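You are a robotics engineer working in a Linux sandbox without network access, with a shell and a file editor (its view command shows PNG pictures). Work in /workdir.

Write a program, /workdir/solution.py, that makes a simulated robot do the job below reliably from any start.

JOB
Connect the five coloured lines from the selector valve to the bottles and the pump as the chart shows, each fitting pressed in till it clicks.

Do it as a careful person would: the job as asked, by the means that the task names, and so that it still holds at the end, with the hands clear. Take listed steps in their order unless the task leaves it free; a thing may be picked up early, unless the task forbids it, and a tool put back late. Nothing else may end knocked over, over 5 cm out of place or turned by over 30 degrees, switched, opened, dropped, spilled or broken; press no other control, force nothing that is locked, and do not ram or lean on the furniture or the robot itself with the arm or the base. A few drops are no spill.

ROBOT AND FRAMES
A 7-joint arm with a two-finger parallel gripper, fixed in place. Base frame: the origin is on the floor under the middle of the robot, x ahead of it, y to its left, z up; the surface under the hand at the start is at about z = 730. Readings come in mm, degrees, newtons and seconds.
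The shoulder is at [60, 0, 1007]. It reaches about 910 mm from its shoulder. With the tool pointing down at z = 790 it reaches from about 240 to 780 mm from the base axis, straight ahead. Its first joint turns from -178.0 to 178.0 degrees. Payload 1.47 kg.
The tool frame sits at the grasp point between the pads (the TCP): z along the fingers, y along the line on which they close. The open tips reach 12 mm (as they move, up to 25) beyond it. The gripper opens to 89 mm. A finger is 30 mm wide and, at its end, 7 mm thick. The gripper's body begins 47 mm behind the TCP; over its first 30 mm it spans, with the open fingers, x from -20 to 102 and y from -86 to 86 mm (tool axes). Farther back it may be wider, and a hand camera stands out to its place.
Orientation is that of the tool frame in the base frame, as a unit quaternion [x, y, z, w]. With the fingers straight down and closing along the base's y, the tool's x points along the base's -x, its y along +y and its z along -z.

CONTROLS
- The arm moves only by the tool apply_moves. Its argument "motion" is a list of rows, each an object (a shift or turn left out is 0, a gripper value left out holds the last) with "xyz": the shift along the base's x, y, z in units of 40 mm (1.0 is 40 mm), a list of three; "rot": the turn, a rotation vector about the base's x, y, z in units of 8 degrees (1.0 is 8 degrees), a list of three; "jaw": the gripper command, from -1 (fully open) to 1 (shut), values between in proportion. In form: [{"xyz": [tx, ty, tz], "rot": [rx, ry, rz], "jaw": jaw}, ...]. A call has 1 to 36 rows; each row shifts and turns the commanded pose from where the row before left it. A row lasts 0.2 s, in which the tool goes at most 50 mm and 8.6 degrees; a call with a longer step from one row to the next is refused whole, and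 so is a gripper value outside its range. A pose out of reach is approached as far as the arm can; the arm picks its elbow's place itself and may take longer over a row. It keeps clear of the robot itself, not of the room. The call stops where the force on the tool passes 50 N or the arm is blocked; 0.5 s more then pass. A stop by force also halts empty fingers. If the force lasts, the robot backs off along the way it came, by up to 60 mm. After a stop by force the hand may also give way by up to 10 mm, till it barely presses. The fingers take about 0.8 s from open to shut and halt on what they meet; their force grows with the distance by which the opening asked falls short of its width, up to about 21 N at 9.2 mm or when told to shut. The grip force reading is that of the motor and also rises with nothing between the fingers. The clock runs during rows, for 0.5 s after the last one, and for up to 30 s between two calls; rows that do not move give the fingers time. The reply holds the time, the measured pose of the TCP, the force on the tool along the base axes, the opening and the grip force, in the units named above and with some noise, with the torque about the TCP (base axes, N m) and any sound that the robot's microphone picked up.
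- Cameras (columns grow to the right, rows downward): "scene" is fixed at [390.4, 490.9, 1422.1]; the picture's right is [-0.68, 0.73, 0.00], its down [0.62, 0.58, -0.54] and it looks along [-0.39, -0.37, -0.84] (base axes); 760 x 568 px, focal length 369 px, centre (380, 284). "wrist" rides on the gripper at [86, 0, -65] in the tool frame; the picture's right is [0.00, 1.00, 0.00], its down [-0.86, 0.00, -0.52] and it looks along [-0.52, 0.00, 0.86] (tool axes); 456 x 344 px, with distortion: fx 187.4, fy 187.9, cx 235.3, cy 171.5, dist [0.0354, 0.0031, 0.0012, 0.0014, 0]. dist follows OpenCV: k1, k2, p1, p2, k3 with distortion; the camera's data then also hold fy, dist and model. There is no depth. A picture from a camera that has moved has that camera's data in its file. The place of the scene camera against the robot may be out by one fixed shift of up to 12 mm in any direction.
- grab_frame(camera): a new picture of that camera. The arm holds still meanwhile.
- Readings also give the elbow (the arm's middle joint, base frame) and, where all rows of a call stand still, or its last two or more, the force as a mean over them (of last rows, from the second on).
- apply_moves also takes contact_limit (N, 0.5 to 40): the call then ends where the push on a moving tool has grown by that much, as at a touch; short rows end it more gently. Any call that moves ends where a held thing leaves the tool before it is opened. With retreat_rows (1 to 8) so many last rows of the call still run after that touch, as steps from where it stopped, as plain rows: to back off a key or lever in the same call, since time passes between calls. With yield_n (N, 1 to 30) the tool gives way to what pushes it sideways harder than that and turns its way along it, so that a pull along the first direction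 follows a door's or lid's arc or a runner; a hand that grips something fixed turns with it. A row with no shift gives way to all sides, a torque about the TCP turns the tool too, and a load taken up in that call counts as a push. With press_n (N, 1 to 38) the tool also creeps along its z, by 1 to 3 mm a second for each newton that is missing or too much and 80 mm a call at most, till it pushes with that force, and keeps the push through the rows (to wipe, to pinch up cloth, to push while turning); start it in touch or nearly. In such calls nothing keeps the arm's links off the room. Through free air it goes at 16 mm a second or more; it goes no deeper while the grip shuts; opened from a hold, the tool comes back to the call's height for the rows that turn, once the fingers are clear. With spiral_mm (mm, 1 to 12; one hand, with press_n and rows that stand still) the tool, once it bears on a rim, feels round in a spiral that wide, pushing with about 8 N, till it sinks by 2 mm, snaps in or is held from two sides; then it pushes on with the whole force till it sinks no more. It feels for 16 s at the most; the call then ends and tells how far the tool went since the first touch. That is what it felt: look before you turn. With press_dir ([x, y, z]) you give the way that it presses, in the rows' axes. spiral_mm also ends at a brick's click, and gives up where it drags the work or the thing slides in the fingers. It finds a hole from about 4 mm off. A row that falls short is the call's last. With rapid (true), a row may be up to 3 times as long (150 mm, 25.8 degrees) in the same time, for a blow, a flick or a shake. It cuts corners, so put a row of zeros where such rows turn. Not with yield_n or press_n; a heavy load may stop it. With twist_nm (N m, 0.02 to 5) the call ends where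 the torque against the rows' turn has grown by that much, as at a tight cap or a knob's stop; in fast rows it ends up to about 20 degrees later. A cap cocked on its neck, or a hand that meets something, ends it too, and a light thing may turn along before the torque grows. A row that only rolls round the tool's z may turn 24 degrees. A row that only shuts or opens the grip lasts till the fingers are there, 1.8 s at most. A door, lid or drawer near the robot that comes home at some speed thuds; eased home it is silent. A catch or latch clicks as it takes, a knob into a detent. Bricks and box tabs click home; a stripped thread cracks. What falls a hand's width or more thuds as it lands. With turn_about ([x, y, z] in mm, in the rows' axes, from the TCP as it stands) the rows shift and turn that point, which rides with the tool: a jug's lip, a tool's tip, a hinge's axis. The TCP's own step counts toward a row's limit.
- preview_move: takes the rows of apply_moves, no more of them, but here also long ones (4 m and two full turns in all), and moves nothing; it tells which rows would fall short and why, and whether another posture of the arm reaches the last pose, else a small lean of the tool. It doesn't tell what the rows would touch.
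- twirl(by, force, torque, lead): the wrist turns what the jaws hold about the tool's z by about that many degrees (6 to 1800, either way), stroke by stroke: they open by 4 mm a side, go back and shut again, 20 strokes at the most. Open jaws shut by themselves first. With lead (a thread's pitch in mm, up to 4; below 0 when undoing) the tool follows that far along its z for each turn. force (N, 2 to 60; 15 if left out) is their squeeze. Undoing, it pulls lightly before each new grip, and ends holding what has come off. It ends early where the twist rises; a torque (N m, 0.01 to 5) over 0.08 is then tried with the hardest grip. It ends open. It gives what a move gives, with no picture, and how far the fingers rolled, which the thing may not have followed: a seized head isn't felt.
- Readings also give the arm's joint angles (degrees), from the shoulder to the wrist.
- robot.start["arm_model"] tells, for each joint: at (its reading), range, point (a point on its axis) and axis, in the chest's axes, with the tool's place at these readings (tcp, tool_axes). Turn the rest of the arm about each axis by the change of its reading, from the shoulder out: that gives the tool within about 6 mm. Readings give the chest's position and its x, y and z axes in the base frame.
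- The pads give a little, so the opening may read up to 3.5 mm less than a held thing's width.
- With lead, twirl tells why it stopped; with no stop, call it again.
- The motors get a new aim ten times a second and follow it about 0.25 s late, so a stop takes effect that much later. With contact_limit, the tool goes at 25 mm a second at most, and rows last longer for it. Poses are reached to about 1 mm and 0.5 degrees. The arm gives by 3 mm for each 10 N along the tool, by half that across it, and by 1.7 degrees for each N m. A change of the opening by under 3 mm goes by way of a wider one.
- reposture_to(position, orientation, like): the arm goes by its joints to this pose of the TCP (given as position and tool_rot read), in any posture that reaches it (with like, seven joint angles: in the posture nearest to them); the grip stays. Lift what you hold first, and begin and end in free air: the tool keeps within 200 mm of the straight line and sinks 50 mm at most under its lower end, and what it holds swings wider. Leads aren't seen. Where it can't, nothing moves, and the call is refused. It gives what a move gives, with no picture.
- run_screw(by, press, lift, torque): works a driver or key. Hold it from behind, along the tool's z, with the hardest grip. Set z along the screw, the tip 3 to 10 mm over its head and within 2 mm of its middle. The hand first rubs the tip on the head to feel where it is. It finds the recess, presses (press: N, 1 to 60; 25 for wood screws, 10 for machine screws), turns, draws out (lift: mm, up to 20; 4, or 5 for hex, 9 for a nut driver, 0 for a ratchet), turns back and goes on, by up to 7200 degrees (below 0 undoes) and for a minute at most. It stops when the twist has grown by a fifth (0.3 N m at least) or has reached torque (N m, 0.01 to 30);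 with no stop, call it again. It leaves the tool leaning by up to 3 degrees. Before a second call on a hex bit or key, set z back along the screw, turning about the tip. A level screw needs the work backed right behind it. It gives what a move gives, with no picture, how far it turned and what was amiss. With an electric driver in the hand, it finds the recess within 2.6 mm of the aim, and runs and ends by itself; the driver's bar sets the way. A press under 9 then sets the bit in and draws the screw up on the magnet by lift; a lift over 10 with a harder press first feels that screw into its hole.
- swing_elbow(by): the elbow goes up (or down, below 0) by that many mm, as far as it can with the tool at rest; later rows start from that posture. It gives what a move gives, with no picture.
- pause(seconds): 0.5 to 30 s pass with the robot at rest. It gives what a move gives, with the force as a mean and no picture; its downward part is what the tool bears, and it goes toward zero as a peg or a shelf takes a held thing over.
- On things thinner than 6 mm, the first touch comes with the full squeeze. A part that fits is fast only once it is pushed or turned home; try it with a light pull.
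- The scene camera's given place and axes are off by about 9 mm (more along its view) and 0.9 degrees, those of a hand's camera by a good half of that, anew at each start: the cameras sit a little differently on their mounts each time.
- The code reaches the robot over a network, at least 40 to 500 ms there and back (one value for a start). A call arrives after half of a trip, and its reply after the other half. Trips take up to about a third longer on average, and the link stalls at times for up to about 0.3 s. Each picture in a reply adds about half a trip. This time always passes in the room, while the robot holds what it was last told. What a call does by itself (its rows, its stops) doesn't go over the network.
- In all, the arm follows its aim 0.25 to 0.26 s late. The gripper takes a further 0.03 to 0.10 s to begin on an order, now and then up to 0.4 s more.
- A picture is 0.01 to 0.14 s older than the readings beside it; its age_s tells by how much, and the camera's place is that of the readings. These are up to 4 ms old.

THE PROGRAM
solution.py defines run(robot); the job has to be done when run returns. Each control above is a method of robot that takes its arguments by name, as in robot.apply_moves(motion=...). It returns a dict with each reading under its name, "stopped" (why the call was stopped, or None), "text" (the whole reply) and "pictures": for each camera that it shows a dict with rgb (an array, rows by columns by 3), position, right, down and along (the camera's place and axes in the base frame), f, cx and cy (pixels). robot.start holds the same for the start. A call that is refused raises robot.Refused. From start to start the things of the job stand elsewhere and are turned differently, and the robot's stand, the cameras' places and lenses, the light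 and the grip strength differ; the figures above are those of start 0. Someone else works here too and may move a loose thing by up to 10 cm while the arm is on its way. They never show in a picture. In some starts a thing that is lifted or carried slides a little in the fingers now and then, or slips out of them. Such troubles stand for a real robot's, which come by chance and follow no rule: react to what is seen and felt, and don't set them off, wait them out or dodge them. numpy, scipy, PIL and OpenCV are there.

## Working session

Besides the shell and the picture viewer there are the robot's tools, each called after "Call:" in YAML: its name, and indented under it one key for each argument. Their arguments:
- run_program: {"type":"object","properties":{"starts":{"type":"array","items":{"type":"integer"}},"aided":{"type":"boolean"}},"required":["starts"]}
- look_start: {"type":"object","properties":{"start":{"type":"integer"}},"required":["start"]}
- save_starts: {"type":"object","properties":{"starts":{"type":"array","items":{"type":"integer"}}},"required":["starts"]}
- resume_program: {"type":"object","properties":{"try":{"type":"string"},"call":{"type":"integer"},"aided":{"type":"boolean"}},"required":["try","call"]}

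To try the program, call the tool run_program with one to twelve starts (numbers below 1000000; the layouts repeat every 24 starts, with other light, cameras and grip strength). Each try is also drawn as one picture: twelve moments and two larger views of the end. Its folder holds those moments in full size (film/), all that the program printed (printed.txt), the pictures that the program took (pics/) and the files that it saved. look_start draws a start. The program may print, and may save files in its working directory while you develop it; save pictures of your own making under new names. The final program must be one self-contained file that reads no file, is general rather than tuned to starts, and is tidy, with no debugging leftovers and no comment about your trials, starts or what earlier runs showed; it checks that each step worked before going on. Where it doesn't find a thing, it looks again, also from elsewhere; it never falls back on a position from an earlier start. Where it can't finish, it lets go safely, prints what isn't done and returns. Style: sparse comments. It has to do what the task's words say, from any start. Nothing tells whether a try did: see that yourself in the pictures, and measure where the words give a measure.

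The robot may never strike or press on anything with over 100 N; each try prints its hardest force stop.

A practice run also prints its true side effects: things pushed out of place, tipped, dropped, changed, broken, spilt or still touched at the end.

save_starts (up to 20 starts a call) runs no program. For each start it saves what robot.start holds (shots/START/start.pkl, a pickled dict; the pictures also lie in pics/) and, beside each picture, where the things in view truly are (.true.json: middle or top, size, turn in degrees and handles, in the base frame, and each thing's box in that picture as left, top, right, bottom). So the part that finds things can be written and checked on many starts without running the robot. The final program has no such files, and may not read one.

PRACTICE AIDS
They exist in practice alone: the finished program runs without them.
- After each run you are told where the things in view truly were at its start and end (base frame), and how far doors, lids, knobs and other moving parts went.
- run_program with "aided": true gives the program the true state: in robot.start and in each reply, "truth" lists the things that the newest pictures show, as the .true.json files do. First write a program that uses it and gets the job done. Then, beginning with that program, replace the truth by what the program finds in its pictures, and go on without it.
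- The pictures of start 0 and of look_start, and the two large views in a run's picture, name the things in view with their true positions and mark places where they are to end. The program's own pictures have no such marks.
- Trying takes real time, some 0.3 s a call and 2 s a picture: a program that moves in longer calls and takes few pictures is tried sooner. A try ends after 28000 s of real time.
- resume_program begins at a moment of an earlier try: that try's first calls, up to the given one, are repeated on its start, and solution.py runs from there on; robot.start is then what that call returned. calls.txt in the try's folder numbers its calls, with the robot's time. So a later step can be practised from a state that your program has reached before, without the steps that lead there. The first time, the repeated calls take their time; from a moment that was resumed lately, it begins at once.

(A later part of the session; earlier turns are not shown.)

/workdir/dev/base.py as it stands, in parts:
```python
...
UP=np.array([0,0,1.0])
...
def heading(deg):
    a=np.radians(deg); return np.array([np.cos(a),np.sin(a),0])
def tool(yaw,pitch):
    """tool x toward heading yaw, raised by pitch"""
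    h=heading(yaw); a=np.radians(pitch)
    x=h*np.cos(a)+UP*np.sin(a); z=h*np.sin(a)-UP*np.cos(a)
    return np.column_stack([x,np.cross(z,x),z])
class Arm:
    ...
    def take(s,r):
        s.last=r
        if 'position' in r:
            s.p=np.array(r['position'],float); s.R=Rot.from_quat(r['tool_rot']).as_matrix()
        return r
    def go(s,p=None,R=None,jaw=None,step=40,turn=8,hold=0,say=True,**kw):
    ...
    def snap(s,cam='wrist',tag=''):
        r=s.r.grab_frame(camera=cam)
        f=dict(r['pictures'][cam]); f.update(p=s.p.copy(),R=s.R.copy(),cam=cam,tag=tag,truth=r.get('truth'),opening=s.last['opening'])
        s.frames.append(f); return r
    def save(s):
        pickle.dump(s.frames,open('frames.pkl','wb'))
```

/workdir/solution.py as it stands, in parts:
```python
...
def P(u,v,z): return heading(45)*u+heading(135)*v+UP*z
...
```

```bash
cd /workdir; ls -R runs/003_start0 | head -70; head -50 runs/003_start0/printed.txt; head -5 runs/003_start0/calls.txt | cut -c1-300
cat > dev/mont.py <<'EOF'
import sys,pickle,cv2,numpy as np
def mont(ims,cols,out):
    h=max(i.shape[0] for i in ims);w=max(i.shape[1] for i in ims)
    rows=-(-len(ims)//cols);M=np.zeros((rows*h,cols*w,3),np.uint8)
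    for k,i in enumerate(ims): M[k//cols*h:k//cols*h+i.shape[0],k%cols*w:k%cols*w+i.shape[1]]=i
    cv2.imwrite(out,M)
if __name__=='__main__':
    F=pickle.load(open(sys.argv[1]+'/frames.pkl','rb'));sc=float(sys.argv[2]);cols=int(sys.argv[3])
    idx=eval(sys.argv[4]) if len(sys.argv)>4 else range(len(F))
    crop=eval(sys.argv[5]) if len(sys.argv)>5 else None
    ims=[]
    for k in idx:
        im=F[k]['rgb'][:,:,::-1]
        s=sc*456/im.shape[1]
        if crop: im=im[crop[1]:crop[3],crop[0]:crop[2]]
        im=cv2.resize(im,None,fx=s,fy=s,interpolation=cv2.INTER_CUBIC)
        cv2.putText(im,f"{k} {F[k].get('tag','')}",(5,18),0,.6,(0,0,255),2);ims.append(im)
    mont(ims,cols,'v/m.png')
EOF
python3 dev/mont.py runs/003_start0 1.4 3 "[1,2,3,4,6,7,8,10,12]"
```

```text
runs/003_start0:
calls.txt
film
film.png
frames.pkl
pics
printed.txt
solution.py

runs/003_start0/film:
00_0s.png
01_6s.png
02_12s.png
03_17s.png
04_24s.png
05_31s.png
06_31s.png
07_38s.png
08_43s.png
09_49s.png
10_52s.png
11_53s.png

runs/003_start0/pics:
000_scene.json
000_scene.png
000_wrist.json
000_wrist.png
001_wrist.json
001_wrist.png
005_wrist.json
005_wrist.png
008_wrist.json
008_wrist.png
013_wrist.json
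013_wrist.png
018_wrist.json
018_wrist.png
023_wrist.json
023_wrist.png
028_wrist.json
028_wrist.png
033_wrist.json
033_wrist.png
035_wrist.json
035_wrist.png
036_scene.json
036_scene.png
038_wrist.json
038_wrist.png
041_wrist.json
041_wrist.png
043_wrist.json
043_wrist.png
044_scene.json
044_scene.png
taken
go [ 120.2  473.8 1000. ] -> [120.1, 473.9, 1000.1] err 0.41 F [-0.8, -0.3, 0.2] op 88.8 0.0 q [76.0, -8.8, 3.6, 125.0, 10.7, 51.4, -36.1] None t 3.2
clock: 3.2
position: [120.1, 473.9, 1000.1]
tool_rot: [0.569, 0.812, 0.072, -0.109]
wrist_force: [-0.8, -0.3, 0.2]
moment: [0.01, -0.03, 0.0]
opening: 88.8
gripper_force: 0.0
joint angles: [76.0, -8.8, 3.6, 125.0, 10.7, 51.4, -36.1]
elbow: [59.3, 6.1, 1304.3]
joints allow a turn about the tool's z of: [210.0, -140.0]
chest position: [-0.0, -0.0, 1007.1]
chest axes: [[1.0, 0.0, 0.0], [0.0, 1.0, 0.0], [0.0, 0.0, 1.0]] dict_keys(['stopped', 'text', 'clock', 'position', 'tool_rot', 'wrist_force', 'moment', 'opening', 'gripper_force', 'joint angles', 'elbow', "joints allow a turn about the tool's z of", 'chest position', 'chest axes', 'truth', 'pictures']) dict_keys([])
go [ 141.4  495.  1000. ] -> [141.9, 495.0, 999.6] err 0.38 F [0.1, -0.5, 0.0] op 88.8 0.1 q [59.0, -10.5, 26.5, 130.8, -25.4, 37.7, 58.5] None t 5.9
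go [205.1 572.8 920. ] -> [204.5, 573.2, 920.1] err 0.16 F [-0.5, 0.2, 0.2] op 88.8 0.2 q [59.8, 13.3, 19.8, 118.0, -45.1, 30.1, 69.0] None t 8.4
go [205.1 572.8 840. ] -> [205.1, 572.3, 839.9] err 0.24 F [-0.3, -0.8, 0.5] op 88.8 0.0 q [63.9, 22.2, 13.8, 118.5, -61.0, 23.4, 84.2] None t 9.9
go [205.1 572.8 920. ] -> [205.7, 571.7, 919.9] err 0.25 F [-0.6, 0.6, 0.0] op 88.8 0.0 q [59.4, 13.2, 20.1, 118.3, -45.1, 30.0, 68.9] None t 12.1
go [261.6 473.8 920. ] -> [261.3, 474.3, 920.6] err 0.24 F [0.2, 0.2, 0.0] op 88.8 0.0 q [50.6, -1.5, 16.9, 137.3, -37.0, 18.4, 55.3] None t 13.8
go [261.6 473.8 880. ] -> [261.6, 474.4, 879.7] err 0.29 F [-0.1, 0.1, -0.4] op 88.8 0.0 q [49.9, 4.4, 16.1, 136.9, -50.9, 15.1, 67.6] None t 15.2
go [261.6 473.8 920. ] -> [261.6, 472.5, 918.9] err 0.11 F [0.1, -0.3, 0.3] op 88.8 0.1 q [49.5, -1.5, 17.9, 137.5, -36.1, 18.7, 54.5] None t 17.3
go [342.9 420.7 920. ] -> [342.2, 421.1, 920.8] err 0.21 F [0.3, 0.6, -0.7] op 88.8 0.0 q [45.1, -3.7, 10.2, 141.9, -23.2, 11.9, 31.7] None t 18.8
go [342.9 420.7 880. ] -> [344.2, 420.2, 879.4] err 0.29 F [-0.4, 0.0, -0.4] op 88.8 0.0 q [42.6, 2.7, 9.6, 141.5, -42.2, 6.5, 48.0] None t 20.3
go [342.9 420.7 920. ] -> [342.6, 421.2, 920.8] err 0.0 F [0.4, 0.1, 0.0] op 88.8 0.0 q [43.5, -3.6, 11.8, 141.7, -23.5, 12.2, 32.2] None t 22.2
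go [326.7 309.7 920. ] -> [326.4, 309.6, 918.6] err 0.12 F [0.6, 0.7, -0.5] op 88.8 0.1 q [48.8, -23.4, -0.3, 161.8, -10.5, 10.9, 13.4] None t 23.9
go [326.7 309.7 880. ] -> [327.2, 309.6, 880.9] err 0.26 F [0.4, -0.2, -0.5] op 88.8 0.1 q [44.6, -15.9, 2.7, 163.5, -13.4, 1.6, 15.4] None t 25.2
go [326.7 309.7 920. ] -> [326.7, 308.9, 919.4] err 0.0 F [-1.1, -0.2, 0.0] op 88.8 0.0 q [49.4, -23.6, -1.0, 161.7, -10.2, 11.4, 12.6] None t 27.0
go [ 91.9 685.9 920. ] -> [92.1, 686.9, 921.7] err 0.29 F [-0.2, 0.2, 0.8] op 88.8 0.1 q [66.2, 36.6, 35.7, 87.5, -57.9, 52.9, 80.7] None t 31.1
go [ 91.9 685.9 890. ] -> [91.6, 685.3, 890.3] err 0.23 F [-0.1, 0.0, -0.3] op 88.8 0.0 q [66.7, 38.6, 34.1, 89.0, -60.0, 50.1, 83.4] None t 32.4
go [ 91.9 685.9 920. ] -> [91.8, 686.3, 919.3] err 0.0 F [-0.1, -0.1, -0.1] op 88.8 0.1 q [66.3, 36.7, 35.3, 87.6, -57.3, 52.5, 80.6] None t 34.9
go [  0.  565.7 900. ] -> [-0.4, 565.5, 900.0] err 0.23 F [-0.1, -0.8, -0.8] op 88.8 0.0 q [18.2, 47.1, 78.5, 121.2, -45.7, 31.3, -15.8] None t 38.4
go [-88. 559. 790.] -> [-87.0, 559.0, 789.7] err 0.12 F [0.4, -0.3, 0.3] op 88.8 0.1 q [42.3, 49.8, 55.7, 120.0, -60.5, 14.8, -1.1] None t 40.3
go [-88. 559. 775.] -> [-86.5, 559.8, 775.2] err 0.16 F [-0.7, 0.7, -0.2] op 35.2 0.1 q [51.6, 49.1, 37.3, 120.2, -71.6, -13.2, 8.4] None t 42.3
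go [-88. 559. 775.] -> [-89.5, 558.1, 775.2] err 0.06 F [-0.1, 1.0, -0.1] op 0.1 15.5 q [52.5, 48.7, 36.6, 120.5, -71.2, -13.9, 8.5] None t 45.5
go [ 91.9 516.2 900. ] -> [91.2, 515.4, 900.8] err 0.39 F [0.4, 0.4, 0.0] op 88.7 0.0 q [20.3, 44.5, 81.7, 109.1, -46.9, 70.7, -51.9] None t 48.8
go [127.3 551.5 860. ] -> [127.2, 551.9, 858.7] err 0.33 F [0.0, -0.3, 0.2] op 88.7 0.0 q [40.5, 41.7, 65.3, 107.1, -72.1, 75.9, -55.3] None t 51.4
25.978230237960815
1 0.2 s grab_frame
2 3.2 s apply_moves
3 5.9 s apply_moves
4 6.4 s grab_frame
5 8.4 s apply_moves
```

View /workdir/v/m.png

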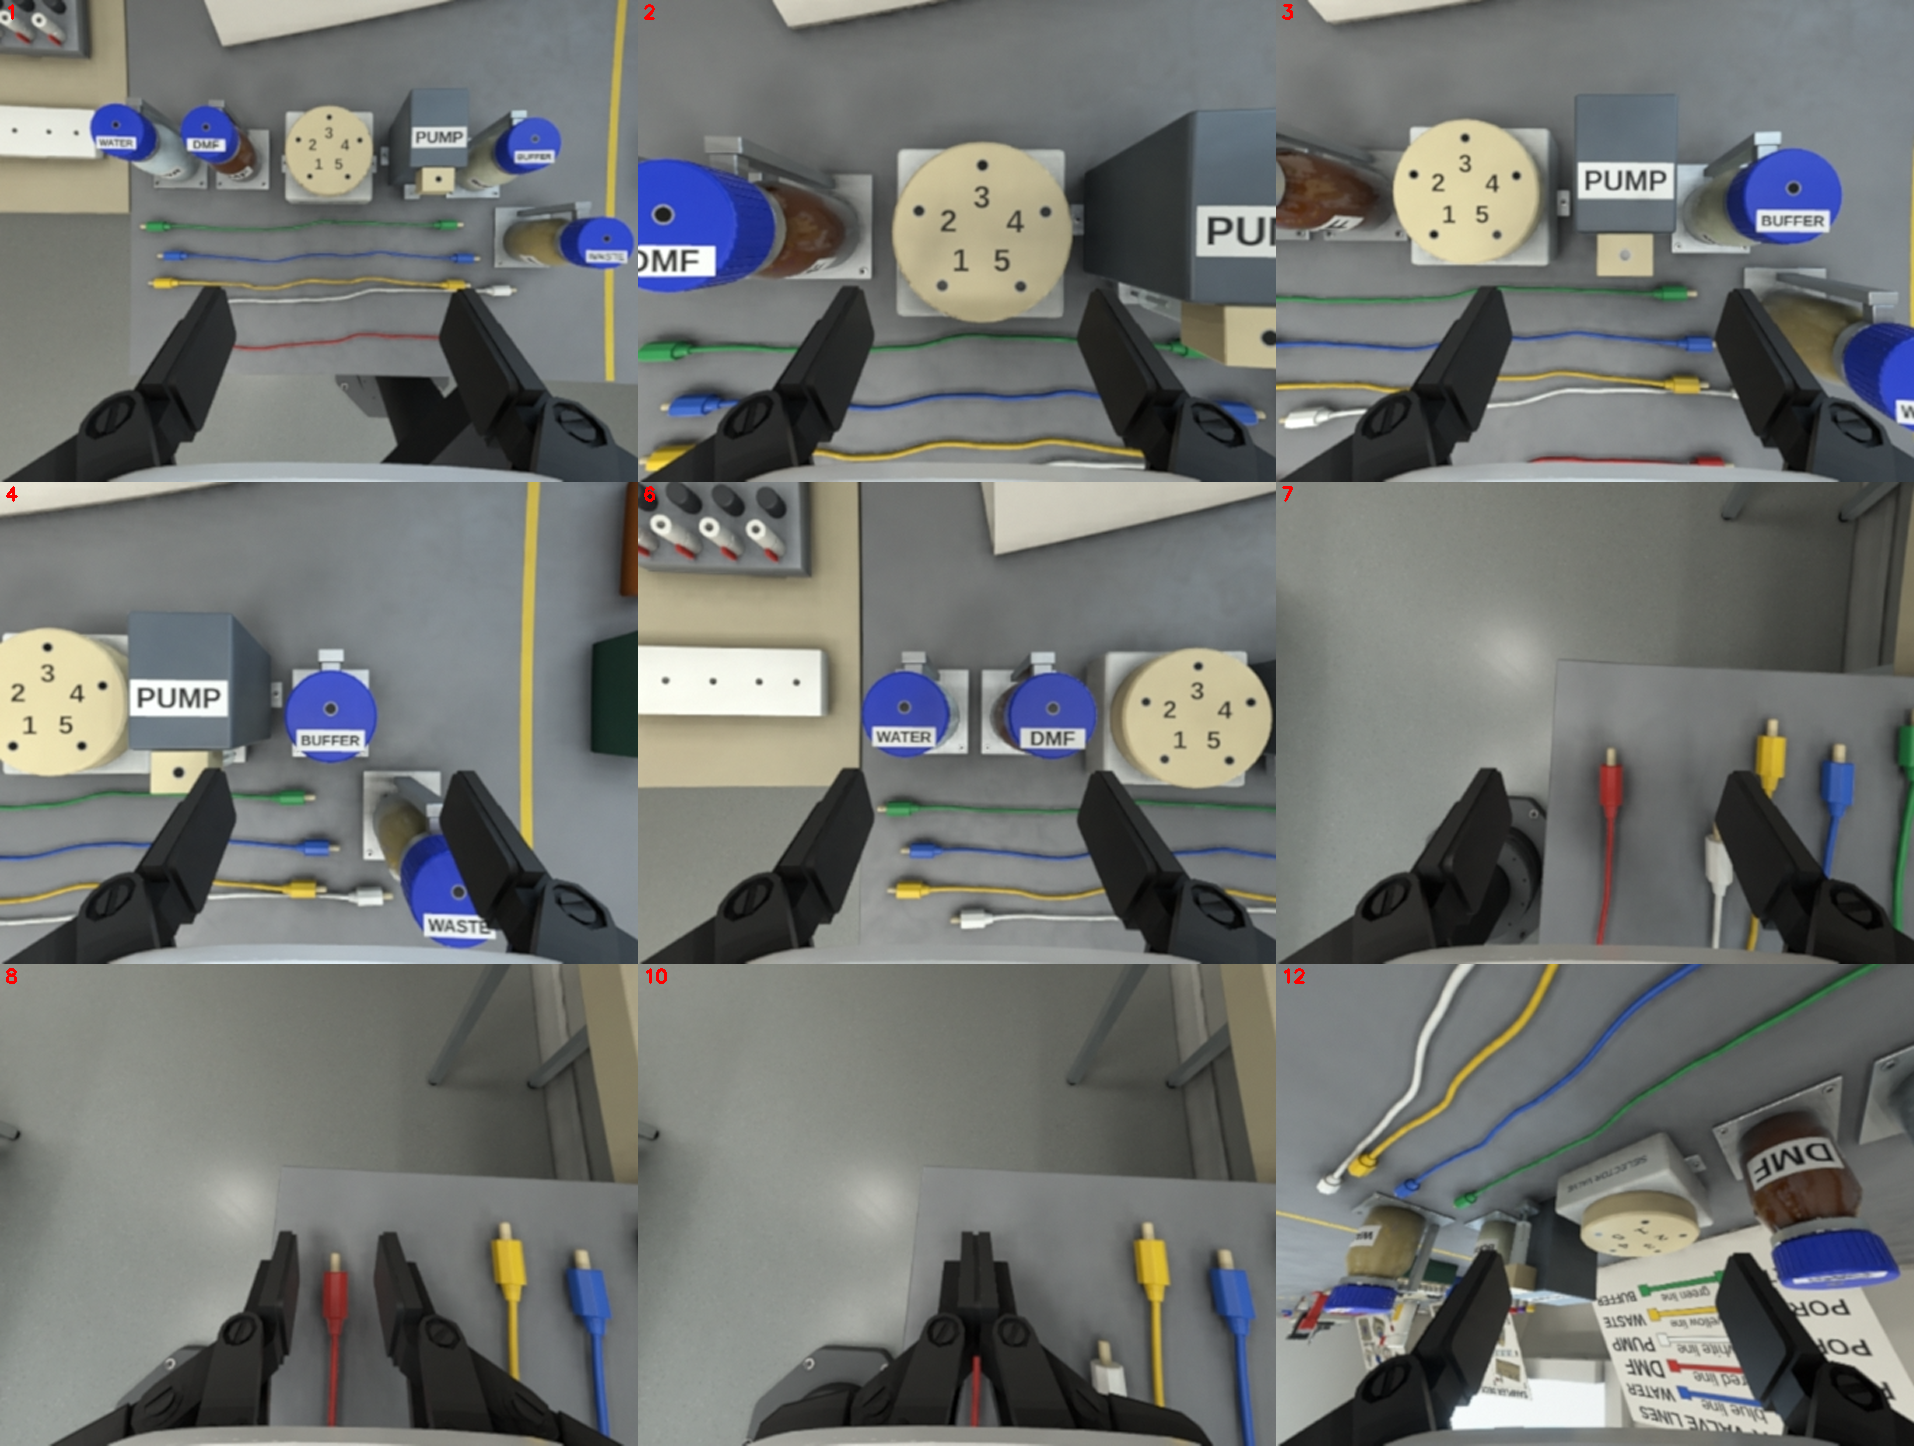

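View /workdir/runs/003_start0/film.png

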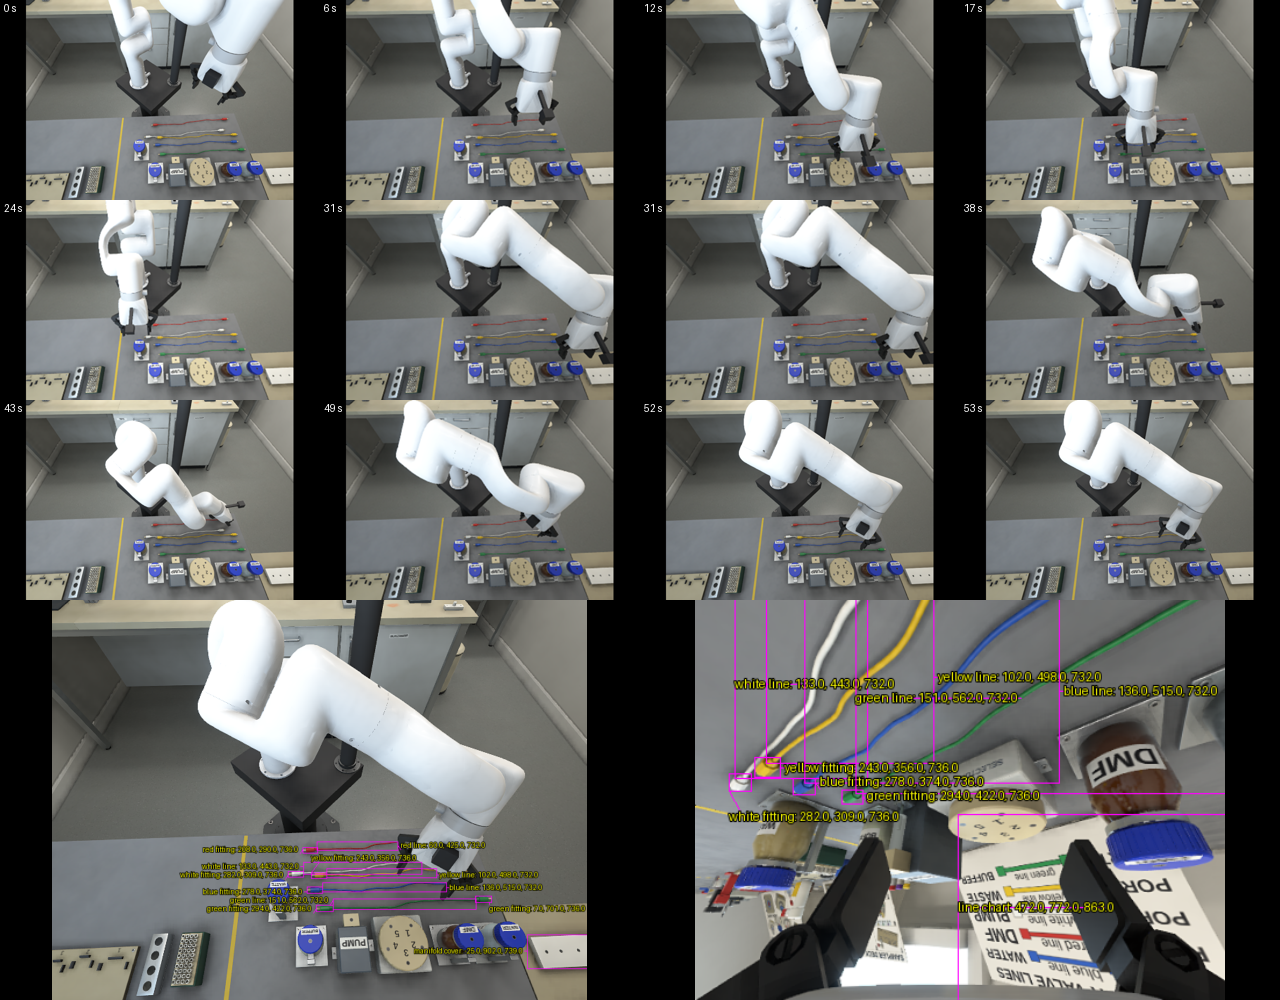

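```bash
cd /workdir; cat > dev/ba0.py <<'EOF'
import pickle,numpy as np,cv2
from scipy.optimize import least_squares
from scipy.spatial.transform import Rotation as Rot
np.set_printoptions(precision=2,suppress=True,linewidth=150)
F=pickle.load(open('runs/003_start0/frames.pkl','rb'))
def M(k,x,y):
    i=[1,2,3,4,6,7,8,10,12].index(k); return k,np.array([(x-i%3*638+.5)/1.4-.5,(y-i//3*482+.5)/1.4-.5])
obs={'1':[M(1,310,176),M(2,942,286),M(3,1434,234),M(4,13,746),M(6,1164,759)],
'2':[M(1,298,140),M(2,919,211),M(3,1414,175),M(6,1146,702)],
'3':[M(1,329,117),M(2,982,165),M(3,1465,138),M(4,47,647),M(6,1198,666)],
'4':[M(1,360,140),M(2,1045,212),M(3,1516,175),M(4,102,686),M(6,1251,702)],
'5':[M(1,348,177),M(2,1020,286),M(3,1497,234),M(4,81,746),M(6,1229,761)],
'pump':[M(1,438,179),M(3,1625,255),M(4,178,772)],
'buf':[M(1,535,139),M(3,1793,188),M(4,330,709)],
'waste':[M(1,607,239),M(4,458,892)],
'dmf':[M(1,206,127),M(2,662,214),M(6,1052,708)],
'water':[M(1,116,125),M(6,904,707)]}
def refine(k,uv,name):
    im=F[k]['rgb'].astype(float); g=im[:,:,0] if name in list('12345')+['pump'] else im[:,:,2]
    r={1:4,2:7,3:6,4:6,6:6}[k]+(3 if (k==2 and name=='dmf') else 0)
    for _ in range(5):
        ys,xs=np.mgrid[:g.shape[0],:g.shape[1]];d=np.hypot(xs-uv[0],ys-uv[1])
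        bg=np.median(g[(d>r)&(d<r+2)]);w=np.clip(bg-g-.2*(bg-g[d<r].min()),0,None)*(d<r)
        uv=np.array([(w*xs).sum(),(w*ys).sum()])/w.sum()
    return uv
O=[(j,k,refine(k,uv,n)) for j,(n,l) in enumerate(obs.items()) for k,uv in l]
def proj(f,c,P):
    R=np.column_stack([f['right'],f['down'],f['along']]);o=f['position']+R@c[:3];R=R@Rot.from_rotvec(c[3:6],degrees=True).as_matrix()
    K=np.array([[f['f']*(1+c[6]/100),0,f['cx']+c[7]],[0,f['fy']*(1+c[6]/100),f['cy']+c[8]],[0,0,1]])
    return cv2.projectPoints(((np.atleast_2d(P)-o)@R),np.zeros(3),np.zeros(3),K,np.array(f['dist'],float))[0][:,0]
def res(x):
    c=x[:9];P=x[9:].reshape(-1,3)
    return np.concatenate([(proj(F[k],c,P[j])[0]-uv)/.2 for j,k,uv in O]+[c/np.array([4,4,4,.5,.5,.5,1,1,1])])
x0=np.concatenate([np.zeros(9),np.tile([234,603,780],len(obs))])
s=least_squares(res,x0);x=s.x;sd=np.sqrt(np.diag(np.linalg.inv(s.jac.T@s.jac)))
print(x[:9],sd[:9],'rms',np.std(s.fun[:-9])*.2)
for n,p,e in zip(obs,x[9:].reshape(-1,3),sd[9:].reshape(-1,3)): print(n,p,e,'uv',round((p[0]+p[1])/2**.5,1),round((p[1]-p[0])/2**.5,1))
c=x[:9]
def ortho(k,o,ex,ey,w,h,s):
    ys,xs=np.mgrid[:h*s,:w*s];P=o+((xs+.5)/s-w/2)[...,None]*ex+((ys+.5)/s-h/2)[...,None]*ey
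    uv=proj(F[k],c,P.reshape(-1,3)).reshape(h*s,w*s,2).astype(np.float32)
    return cv2.remap(F[k]['rgb'][:,:,::-1],uv,None,cv2.INTER_CUBIC)
d=np.array([-1,1,0])/2**.5;e=np.array([1,1,0])/2**.5
ims=[ortho(k,np.array(p,float),e,-d,40,70,10) for k,p in [(8,[-88,559,736]),(7,[-88,559,736]),(8,[-40,639,736]),(8,[-5,657,736])]]
for im in ims:
    for i in range(0,700,50): im[i,:15]=(0,255,255)
    for i in range(0,400,50): im[:15,i]=(0,255,255)
cv2.imwrite('v/m.png',np.hstack(ims))
for f in F:
    if f['cam']=='wrist':
        R=np.column_stack([f['right'],f['down'],f['along']]);print(f['R'].T@(f['position']-f['p']),Rot.from_matrix(f['R'].T@R).as_rotvec(degrees=True))
EOF
python3 dev/ba0.py
```

```text
[-0.26  0.63 -0.81 -0.06 -0.36 -0.46 -0.03 -0.23 -0.65] [3.98 3.96 3.84 0.21 0.03 0.02 0.32 0.19 0.69] rms 0.06686623881549779
1 [202.66 591.59 790.24] [3.95 3.98 3.91] uv 561.6 275.0
2 [223.02 631.42 790.25] [3.96 3.98 3.89] uv 604.2 288.8
3 [267.14 624.43 790.27] [3.96 3.98 3.88] uv 630.4 252.6
4 [274.17 580.26 790.18] [3.96 3.98 3.88] uv 604.2 216.4
5 [234.31 559.96 790.24] [3.96 3.98 3.9 ] uv 561.6 230.3
pump [289.65 488.34 830.2 ] [3.96 3.98 3.9 ] uv 550.1 140.5
buf [376.2  453.04 840.42] [3.96 3.98 3.88] uv 586.4 54.3
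waste [356.73 337.98 839.8 ] [3.95 3.99 3.92] uv 491.2 -13.3
dmf [158.26 685.33 840.45] [3.96 3.98 3.86] uv 596.5 372.7
water [ 98.19 745.19 840.81] [3.96 3.99 3.93] uv 596.4 457.5
[ 86.8  -0.3 -64.9] [-24.3  -24.41  87.57]
[ 85.86  -0.19 -65.43] [-24.49 -24.53  87.4 ]
[ 85.37   0.12 -65.1 ] [-24.6  -24.46  87.56]
[ 85.62   0.09 -64.84] [-24.48 -24.45  87.54]
[ 85.91  -0.26 -65.35] [-24.43 -24.39  87.47]
[ 85.99  -0.13 -65.17] [-24.47 -24.47  87.44]
[ 86.2    0.16 -64.77] [-24.48 -24.5   87.56]
[ 86.06  -0.77 -65.24] [-24.25 -24.44  87.56]
[ 87.57  -1.92 -64.17] [-24.25 -24.51  87.48]
[ 86.25  -0.67 -64.8 ] [-24.31 -24.4   87.64]
[ 87.08  -0.02 -64.8 ] [-24.35 -24.51  87.63]
[ 87.24  -0.45 -65.14] [-24.45 -24.33  87.51]
```

View /workdir/v/m.png

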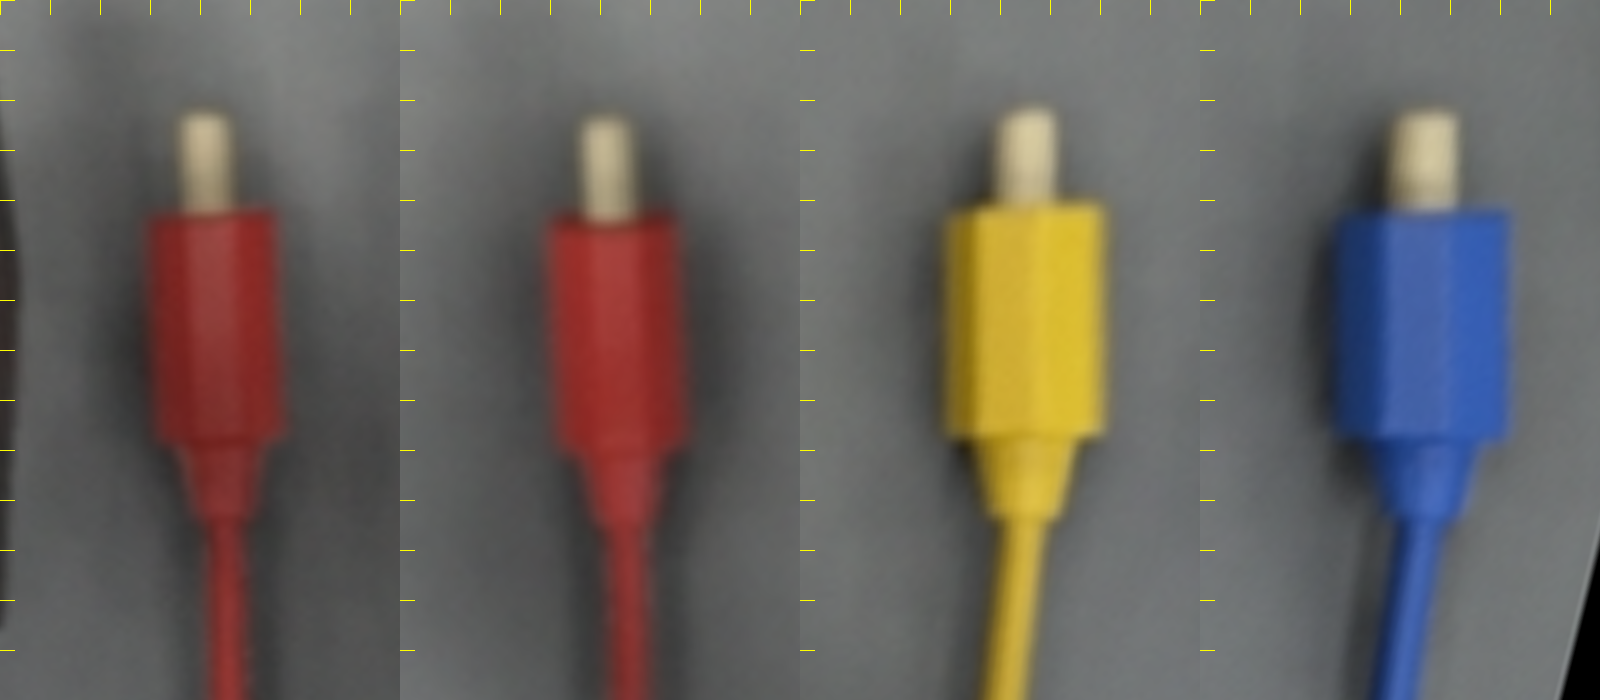

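```bash
cd /workdir; cat dev/base.py > solution.py; cat >> solution.py <<'EOF'
def P(u,v,z): return heading(45)*u+heading(135)*v+UP*z
def run(robot):
    a=Arm(robot); t=time.time()
    def chk(cam=None):
        for i in range(2):
            r=a.take(robot.pause(seconds=0.5)); print('  pause',r['position'],r['tool_rot'],r['wrist_force'],r['moment'])
        r=a.snap(); f=a.frames[-1]; R=np.column_stack([f['right'],f['down'],f['along']])
        print('  cam',(f['R'].T@(f['position']-f['p'])).round(2),Rot.from_matrix(f['R'].T@R).as_rotvec(degrees=True).round(2),list(r.keys()))
        if cam: a.snap(cam)
    chk()
    a.go([450,100,1150],tool(120,0)); chk()
    a.go([500,-250,1180],tool(-14,0)); chk('scene')
    a.go(jaw=0.7,hold=4); chk('scene')
    a.go([500,-250,1180],tool(76,0)); chk('scene')
    a.go(jaw=0.35,hold=4); chk('scene')
    a.go([500,-250,1180],tool(-14,0)); chk()
    a.go([500,-250,1180],tool(-104,0)); chk('scene')
    print(robot.preview_move(motion=[dict(xyz=[0,5,-5],rot=[0,0,15]),dict(xyz=[0,5,0],rot=[0,0,22])]))
    print(robot.swing_elbow(by=-20)['text'])
    a.save(); print(time.time()-t)
EOF
```

```text
(no output)
```

Call:
run_program:
  starts: [21]

```text
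start 21: the program ran to its end; ended at 39 s after 38 calls; force stops 0; side effects: none; picture: runs/004_start21/film.png
truly, at the start (base frame, mm): red line middle [208.0, 331.0, 732.0]; red fitting middle [65.0, 471.0, 736.0], turned 45.0 degrees; red fitting middle [350.0, 191.0, 736.0], turned 45.0 degrees; white line middle [253.0, 343.0, 732.0]; white fitting middle [106.0, 478.0, 736.0], turned 51.0 degrees; white fitting middle [393.0, 200.0, 736.0], turned 43.0 degrees; yellow line middle [217.0, 411.0, 732.0]; yellow fitting middle [61.0, 537.0, 736.0], turned 56.0 degrees; yellow fitting middle [369.0, 280.0, 736.0], turned 50.0 degrees; blue line middle [296.0, 381.0, 732.0]; blue fitting middle [169.0, 536.0, 736.0], turned 39.0 degrees; blue fitting middle [422.0, 226.0, 736.0], turned 38.0 degrees; green line middle [293.0, 478.0, 732.0]; green fitting middle [147.0, 614.0, 736.0], turned 47.0 degrees; green fitting middle [440.0, 342.0, 736.0], turned 47.0 degrees
truly, at the end (base frame, mm): red line middle [208.0, 331.0, 732.0]; red fitting middle [65.0, 471.0, 736.0], turned 45.0 degrees; red fitting middle [350.0, 191.0, 736.0], turned 45.0 degrees; white line middle [253.0, 343.0, 732.0]; white fitting middle [106.0, 478.0, 736.0], turned 51.0 degrees; white fitting middle [393.0, 200.0, 736.0], turned 43.0 degrees; yellow line middle [217.0, 411.0, 732.0]; yellow fitting middle [61.0, 537.0, 736.0], turned 56.0 degrees; yellow fitting middle [369.0, 280.0, 736.0], turned 50.0 degrees; blue line middle [296.0, 381.0, 732.0]; blue fitting middle [422.0, 226.0, 736.0], turned 38.0 degrees; green line middle [293.0, 478.0, 732.0]; green fitting middle [440.0, 342.0, 736.0], turned 47.0 degrees
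12, -0.002, -0.002] [0.2, 1.5, -0.7] [0.01, -0.02, -0.02]
  pause [500.0, -249.5, 1180.5] [0.993, -0.12, -0.002, -0.002] [0.7, 0.2, -0.2] [0.02, 0.0, 0.03]
  cam [ 86.33  -0.98 -64.88] [-24.42 -24.47  87.54] ['stopped', 'text', 'taken', 'pictures']
go [ 500. -250. 1180.] -> [499.2, -248.2, 1180.6] err 0.13 F [-0.2, 0.2, -0.2] op 13.0 0.0 q [2.8, 13.9, -41.1, 67.4, 9.3, 102.0, -111.4] None t 20.5
  pause [499.0, -248.4, 1180.7] [0.789, 0.614, 0.0, -0.001] [-0.4, -0.2, 0.2] [-0.03, -0.02, 0.01]
  pause [499.0, -248.4, 1180.7] [0.789, 0.614, 0.0, -0.001] [1.2, 1.2, -0.5] [0.02, 0.01, 0.01]
  cam [ 8.718e+01  1.000e-02 -6.489e+01] [-24.36 -24.45  87.53] ['stopped', 'text', 'taken', 'pictures']
go [ 499.  -248.4 1180.7] -> [499.0, -248.4, 1180.7] err 0.0 F [-0.2, 0.1, -0.2] op 29.2 0.2 q [2.8, 13.9, -41.1, 67.3, 9.3, 102.0, -111.3] None t 24.9
  pause [499.0, -248.3, 1180.7] [0.789, 0.614, 0.0, -0.001] [0.2, 0.4, 0.3] [0.02, 0.04, 0.0]
  pause [499.0, -248.4, 1180.7] [0.789, 0.614, 0.0, -0.001] [-0.7, 0.1, -0.1] [-0.01, 0.0, 0.02]
  cam [ 8.718e+01  1.000e-02 -6.489e+01] [-24.36 -24.45  87.53] ['stopped', 'text', 'taken', 'pictures']
go [ 500. -250. 1180.] -> [499.2, -250.2, 1178.9] err 0.16 F [0.1, 0.1, 0.2] op 29.2 0.1 q [11.8, 16.2, -54.2, 67.8, 13.4, 102.0, -24.4] None t 30.1
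  pause [499.1, -250.3, 1179.0] [0.993, -0.12, 0.002, 0.001] [0.0, 0.1, 0.0] [0.01, -0.01, -0.04]
  pause [499.1, -250.2, 1179.0] [0.993, -0.12, 0.001, 0.001] [0.4, -0.5, 0.3] [0.0, 0.01, 0.03]
  cam [ 86.3   -0.84 -65.01] [-24.39 -24.5   87.55] ['stopped', 'text', 'taken', 'pictures']
go [ 500. -250. 1180.] -> [501.8, -250.9, 1180.3] err 0.29 F [0.2, -0.2, -0.3] op 29.2 0.1 q [18.5, 22.9, -69.4, 65.5, 22.0, 105.0, 60.7] None t 35.2
  pause [501.8, -250.9, 1180.1] [-0.616, 0.787, 0.0, -0.001] [0.7, -0.4, 0.5] [0.02, -0.01, 0.0]
  pause [501.8, -250.9, 1180.1] [-0.616, 0.787, 0.0, -0.001] [-0.3, 0.2, 0.0] [-0.02, -0.01, -0.02]
  cam [ 85.35  -0.1  -64.87] [-24.53 -24.29  87.6 ] ['stopped', 'text', 'taken', 'pictures']
{'stopped': None, 'text': 'every row is in reach', 'every row is in reach': '', 'pictures': {}}
clock: 38.6
position: [501.7, -251.2, 1179.7]
tool_rot: [-0.615, 0.789, 0.0, -0.002]
wrist_force: [-0.7, 0.3, 1.3]
moment: [0.0, -0.01, 0.02]
opening: 29.2
gripper_force: 0.1
joint angles: [22.2, 33.8, -88.2, 64.2, 36.2, 110.3, 52.7]
elbow: [228.7, 14.5, 1246.2]
chest position: [-0.0, 0.1, 1007.0]
chest axes: [[1.0, 0.0, 0.0], [0.0, 1.0, 0.0], [0.0, 0.0, 1.0]]
21.78902816772461
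```

```bash
cd /workdir; d=$(ls -d runs/*|tail -1); cat $d/printed.txt; cat > dev/hand.py <<'EOF'
import pickle,sys,numpy as np,cv2
sys.path.insert(0,'dev');from mont import mont
F=[f for f in pickle.load(open(sys.argv[1]+'/frames.pkl','rb')) if f['cam']=='scene']
ims=[]
for f,ax in zip(F,[0,0,1,1,1]):
    s=2;ys,xs=np.mgrid[-330*s:40*s,-150*s:150*s]
    P=f['p']+(xs/s)[...,None]*f['R'][:,ax]+(ys/s)[...,None]*f['R'][:,2]-f['position']
    z=P@f['along'];uv=np.stack([P@f['right']/z*f['f']+f['cx'],P@f['down']/z*f['f']+f['cy']],-1).astype(np.float32)
    im=cv2.remap(f['rgb'][:,:,::-1],uv,None,cv2.INTER_CUBIC);im=(255*(im/255)**.6).astype(np.uint8)
    im[(ys%(20*s)==0)&(xs%4==0)]=(0,200,0);im[(xs%(20*s)==0)&(ys%4==0)]=(0,200,0);im[(ys%(100*s)==0)|(xs%(100*s)==0)]=(0,0,255)
    ims.append(im)
mont(ims,3,'v/m.png')
EOF
python3 dev/hand.py $d
```

```text
  pause [149.6, 338.9, 1063.7] [0.0, 1.0, 0.0, 0.0] [-0.3, 0.6, 0.2] [0.01, -0.03, -0.02]
  pause [149.6, 338.9, 1063.7] [0.0, 1.0, 0.0, 0.0] [-0.2, 0.6, -0.3] [0.02, 0.02, 0.03]
  cam [ 86.    0.9 -64.9] [-24.39 -24.3   87.58] ['stopped', 'text', 'taken', 'pictures']
go [ 450.  100. 1150.] -> [451.2, 98.3, 1149.3] err 0.11 F [-0.1, 0.9, 0.0] op 89.0 0.1 q [48.7, -14.4, -28.7, 99.8, -6.8, 92.9, -99.5] None t 4.7
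  pause [451.3, 98.2, 1149.4] [0.5, 0.866, 0.001, -0.001] [-0.7, -0.8, -0.3] [0.01, -0.01, 0.04]
  pause [451.3, 98.2, 1149.4] [0.5, 0.866, 0.001, -0.001] [-0.4, 1.1, 0.5] [0.01, 0.02, 0.02]
  cam [ 86.95   0.95 -64.76] [-24.31 -24.51  87.56] ['stopped', 'text', 'taken', 'pictures']
go [ 500. -250. 1180.] -> [499.9, -250.0, 1180.4] err 0.32 F [-1.0, 0.0, -0.1] op 89.0 0.0 q [9.9, 17.1, -52.8, 66.2, 14.0, 103.3, -24.5] None t 10.8
  pause [499.9, -249.5, 1180.5] [0.993, -0.12, -0.002, -0.002] [0.2, 0.0, -0.6] [0.0, 0.0, 0.0]
  pause [500.0, -249.5, 1180.5] [0.993, -0.12, -0.002, -0.002] [0.1, 0.2, 0.6] [0.0, -0.01, -0.04]
  cam [ 86.33  -0.98 -64.88] [-24.42 -24.48  87.54] ['stopped', 'text', 'taken', 'pictures']
go [ 500.  -249.5 1180.5] -> [500.0, -249.5, 1180.5] err 0.0 F [-0.5, 0.6, -0.4] op 13.0 0.1 q [10.1, 16.9, -52.8, 66.4, 13.8, 103.1, -24.6] None t 15.3
  pause [500.0, -249.5, 1180.5] [0.993, -0.12, -0.002, -0.002] [0.2, 1.5, -0.7] [0.01, -0.02, -0.02]
  pause [500.0, -249.5, 1180.5] [0.993, -0.12, -0.002, -0.002] [0.7, 0.2, -0.2] [0.02, 0.0, 0.03]
  cam [ 86.33  -0.98 -64.88] [-24.42 -24.47  87.54] ['stopped', 'text', 'taken', 'pictures']
go [ 500. -250. 1180.] -> [499.2, -248.2, 1180.6] err 0.13 F [-0.2, 0.2, -0.2] op 13.0 0.0 q [2.8, 13.9, -41.1, 67.4, 9.3, 102.0, -111.4] None t 20.5
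  pause [499.0, -248.4, 1180.7] [0.789, 0.614, 0.0, -0.001] [-0.4, -0.2, 0.2] [-0.03, -0.02, 0.01]
  pause [499.0, -248.4, 1180.7] [0.789, 0.614, 0.0, -0.001] [1.2, 1.2, -0.5] [0.02, 0.01, 0.01]
  cam [ 8.718e+01  1.000e-02 -6.489e+01] [-24.36 -24.45  87.53] ['stopped', 'text', 'taken', 'pictures']
go [ 499.  -248.4 1180.7] -> [499.0, -248.4, 1180.7] err 0.0 F [-0.2, 0.1, -0.2] op 29.2 0.2 q [2.8, 13.9, -41.1, 67.3, 9.3, 102.0, -111.3] None t 24.9
  pause [499.0, -248.3, 1180.7] [0.789, 0.614, 0.0, -0.001] [0.2, 0.4, 0.3] [0.02, 0.04, 0.0]
  pause [499.0, -248.4, 1180.7] [0.789, 0.614, 0.0, -0.001] [-0.7, 0.1, -0.1] [-0.01, 0.0, 0.02]
  cam [ 8.718e+01  1.000e-02 -6.489e+01] [-24.36 -24.45  87.53] ['stopped', 'text', 'taken', 'pictures']
go [ 500. -250. 1180.] -> [499.2, -250.2, 1178.9] err 0.16 F [0.1, 0.1, 0.2] op 29.2 0.1 q [11.8, 16.2, -54.2, 67.8, 13.4, 102.0, -24.4] None t 30.1
  pause [499.1, -250.3, 1179.0] [0.993, -0.12, 0.002, 0.001] [0.0, 0.1, 0.0] [0.01, -0.01, -0.04]
  pause [499.1, -250.2, 1179.0] [0.993, -0.12, 0.001, 0.001] [0.4, -0.5, 0.3] [0.0, 0.01, 0.03]
  cam [ 86.3   -0.84 -65.01] [-24.39 -24.5   87.55] ['stopped', 'text', 'taken', 'pictures']
go [ 500. -250. 1180.] -> [501.8, -250.9, 1180.3] err 0.29 F [0.2, -0.2, -0.3] op 29.2 0.1 q [18.5, 22.9, -69.4, 65.5, 22.0, 105.0, 60.7] None t 35.2
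  pause [501.8, -250.9, 1180.1] [-0.616, 0.787, 0.0, -0.001] [0.7, -0.4, 0.5] [0.02, -0.01, 0.0]
  pause [501.8, -250.9, 1180.1] [-0.616, 0.787, 0.0, -0.001] [-0.3, 0.2, 0.0] [-0.02, -0.01, -0.02]
  cam [ 85.35  -0.1  -64.87] [-24.53 -24.29  87.6 ] ['stopped', 'text', 'taken', 'pictures']
{'stopped': None, 'text': 'every row is in reach', 'every row is in reach': '', 'pictures': {}}
clock: 38.6
position: [501.7, -251.2, 1179.7]
tool_rot: [-0.615, 0.789, 0.0, -0.002]
wrist_force: [-0.7, 0.3, 1.3]
moment: [0.0, -0.01, 0.02]
opening: 29.2
gripper_force: 0.1
joint angles: [22.2, 33.8, -88.2, 64.2, 36.2, 110.3, 52.7]
elbow: [228.7, 14.5, 1246.2]
chest position: [-0.0, 0.1, 1007.0]
chest axes: [[1.0, 0.0, 0.0], [0.0, 1.0, 0.0], [0.0, 0.0, 1.0]]
21.78902816772461
```

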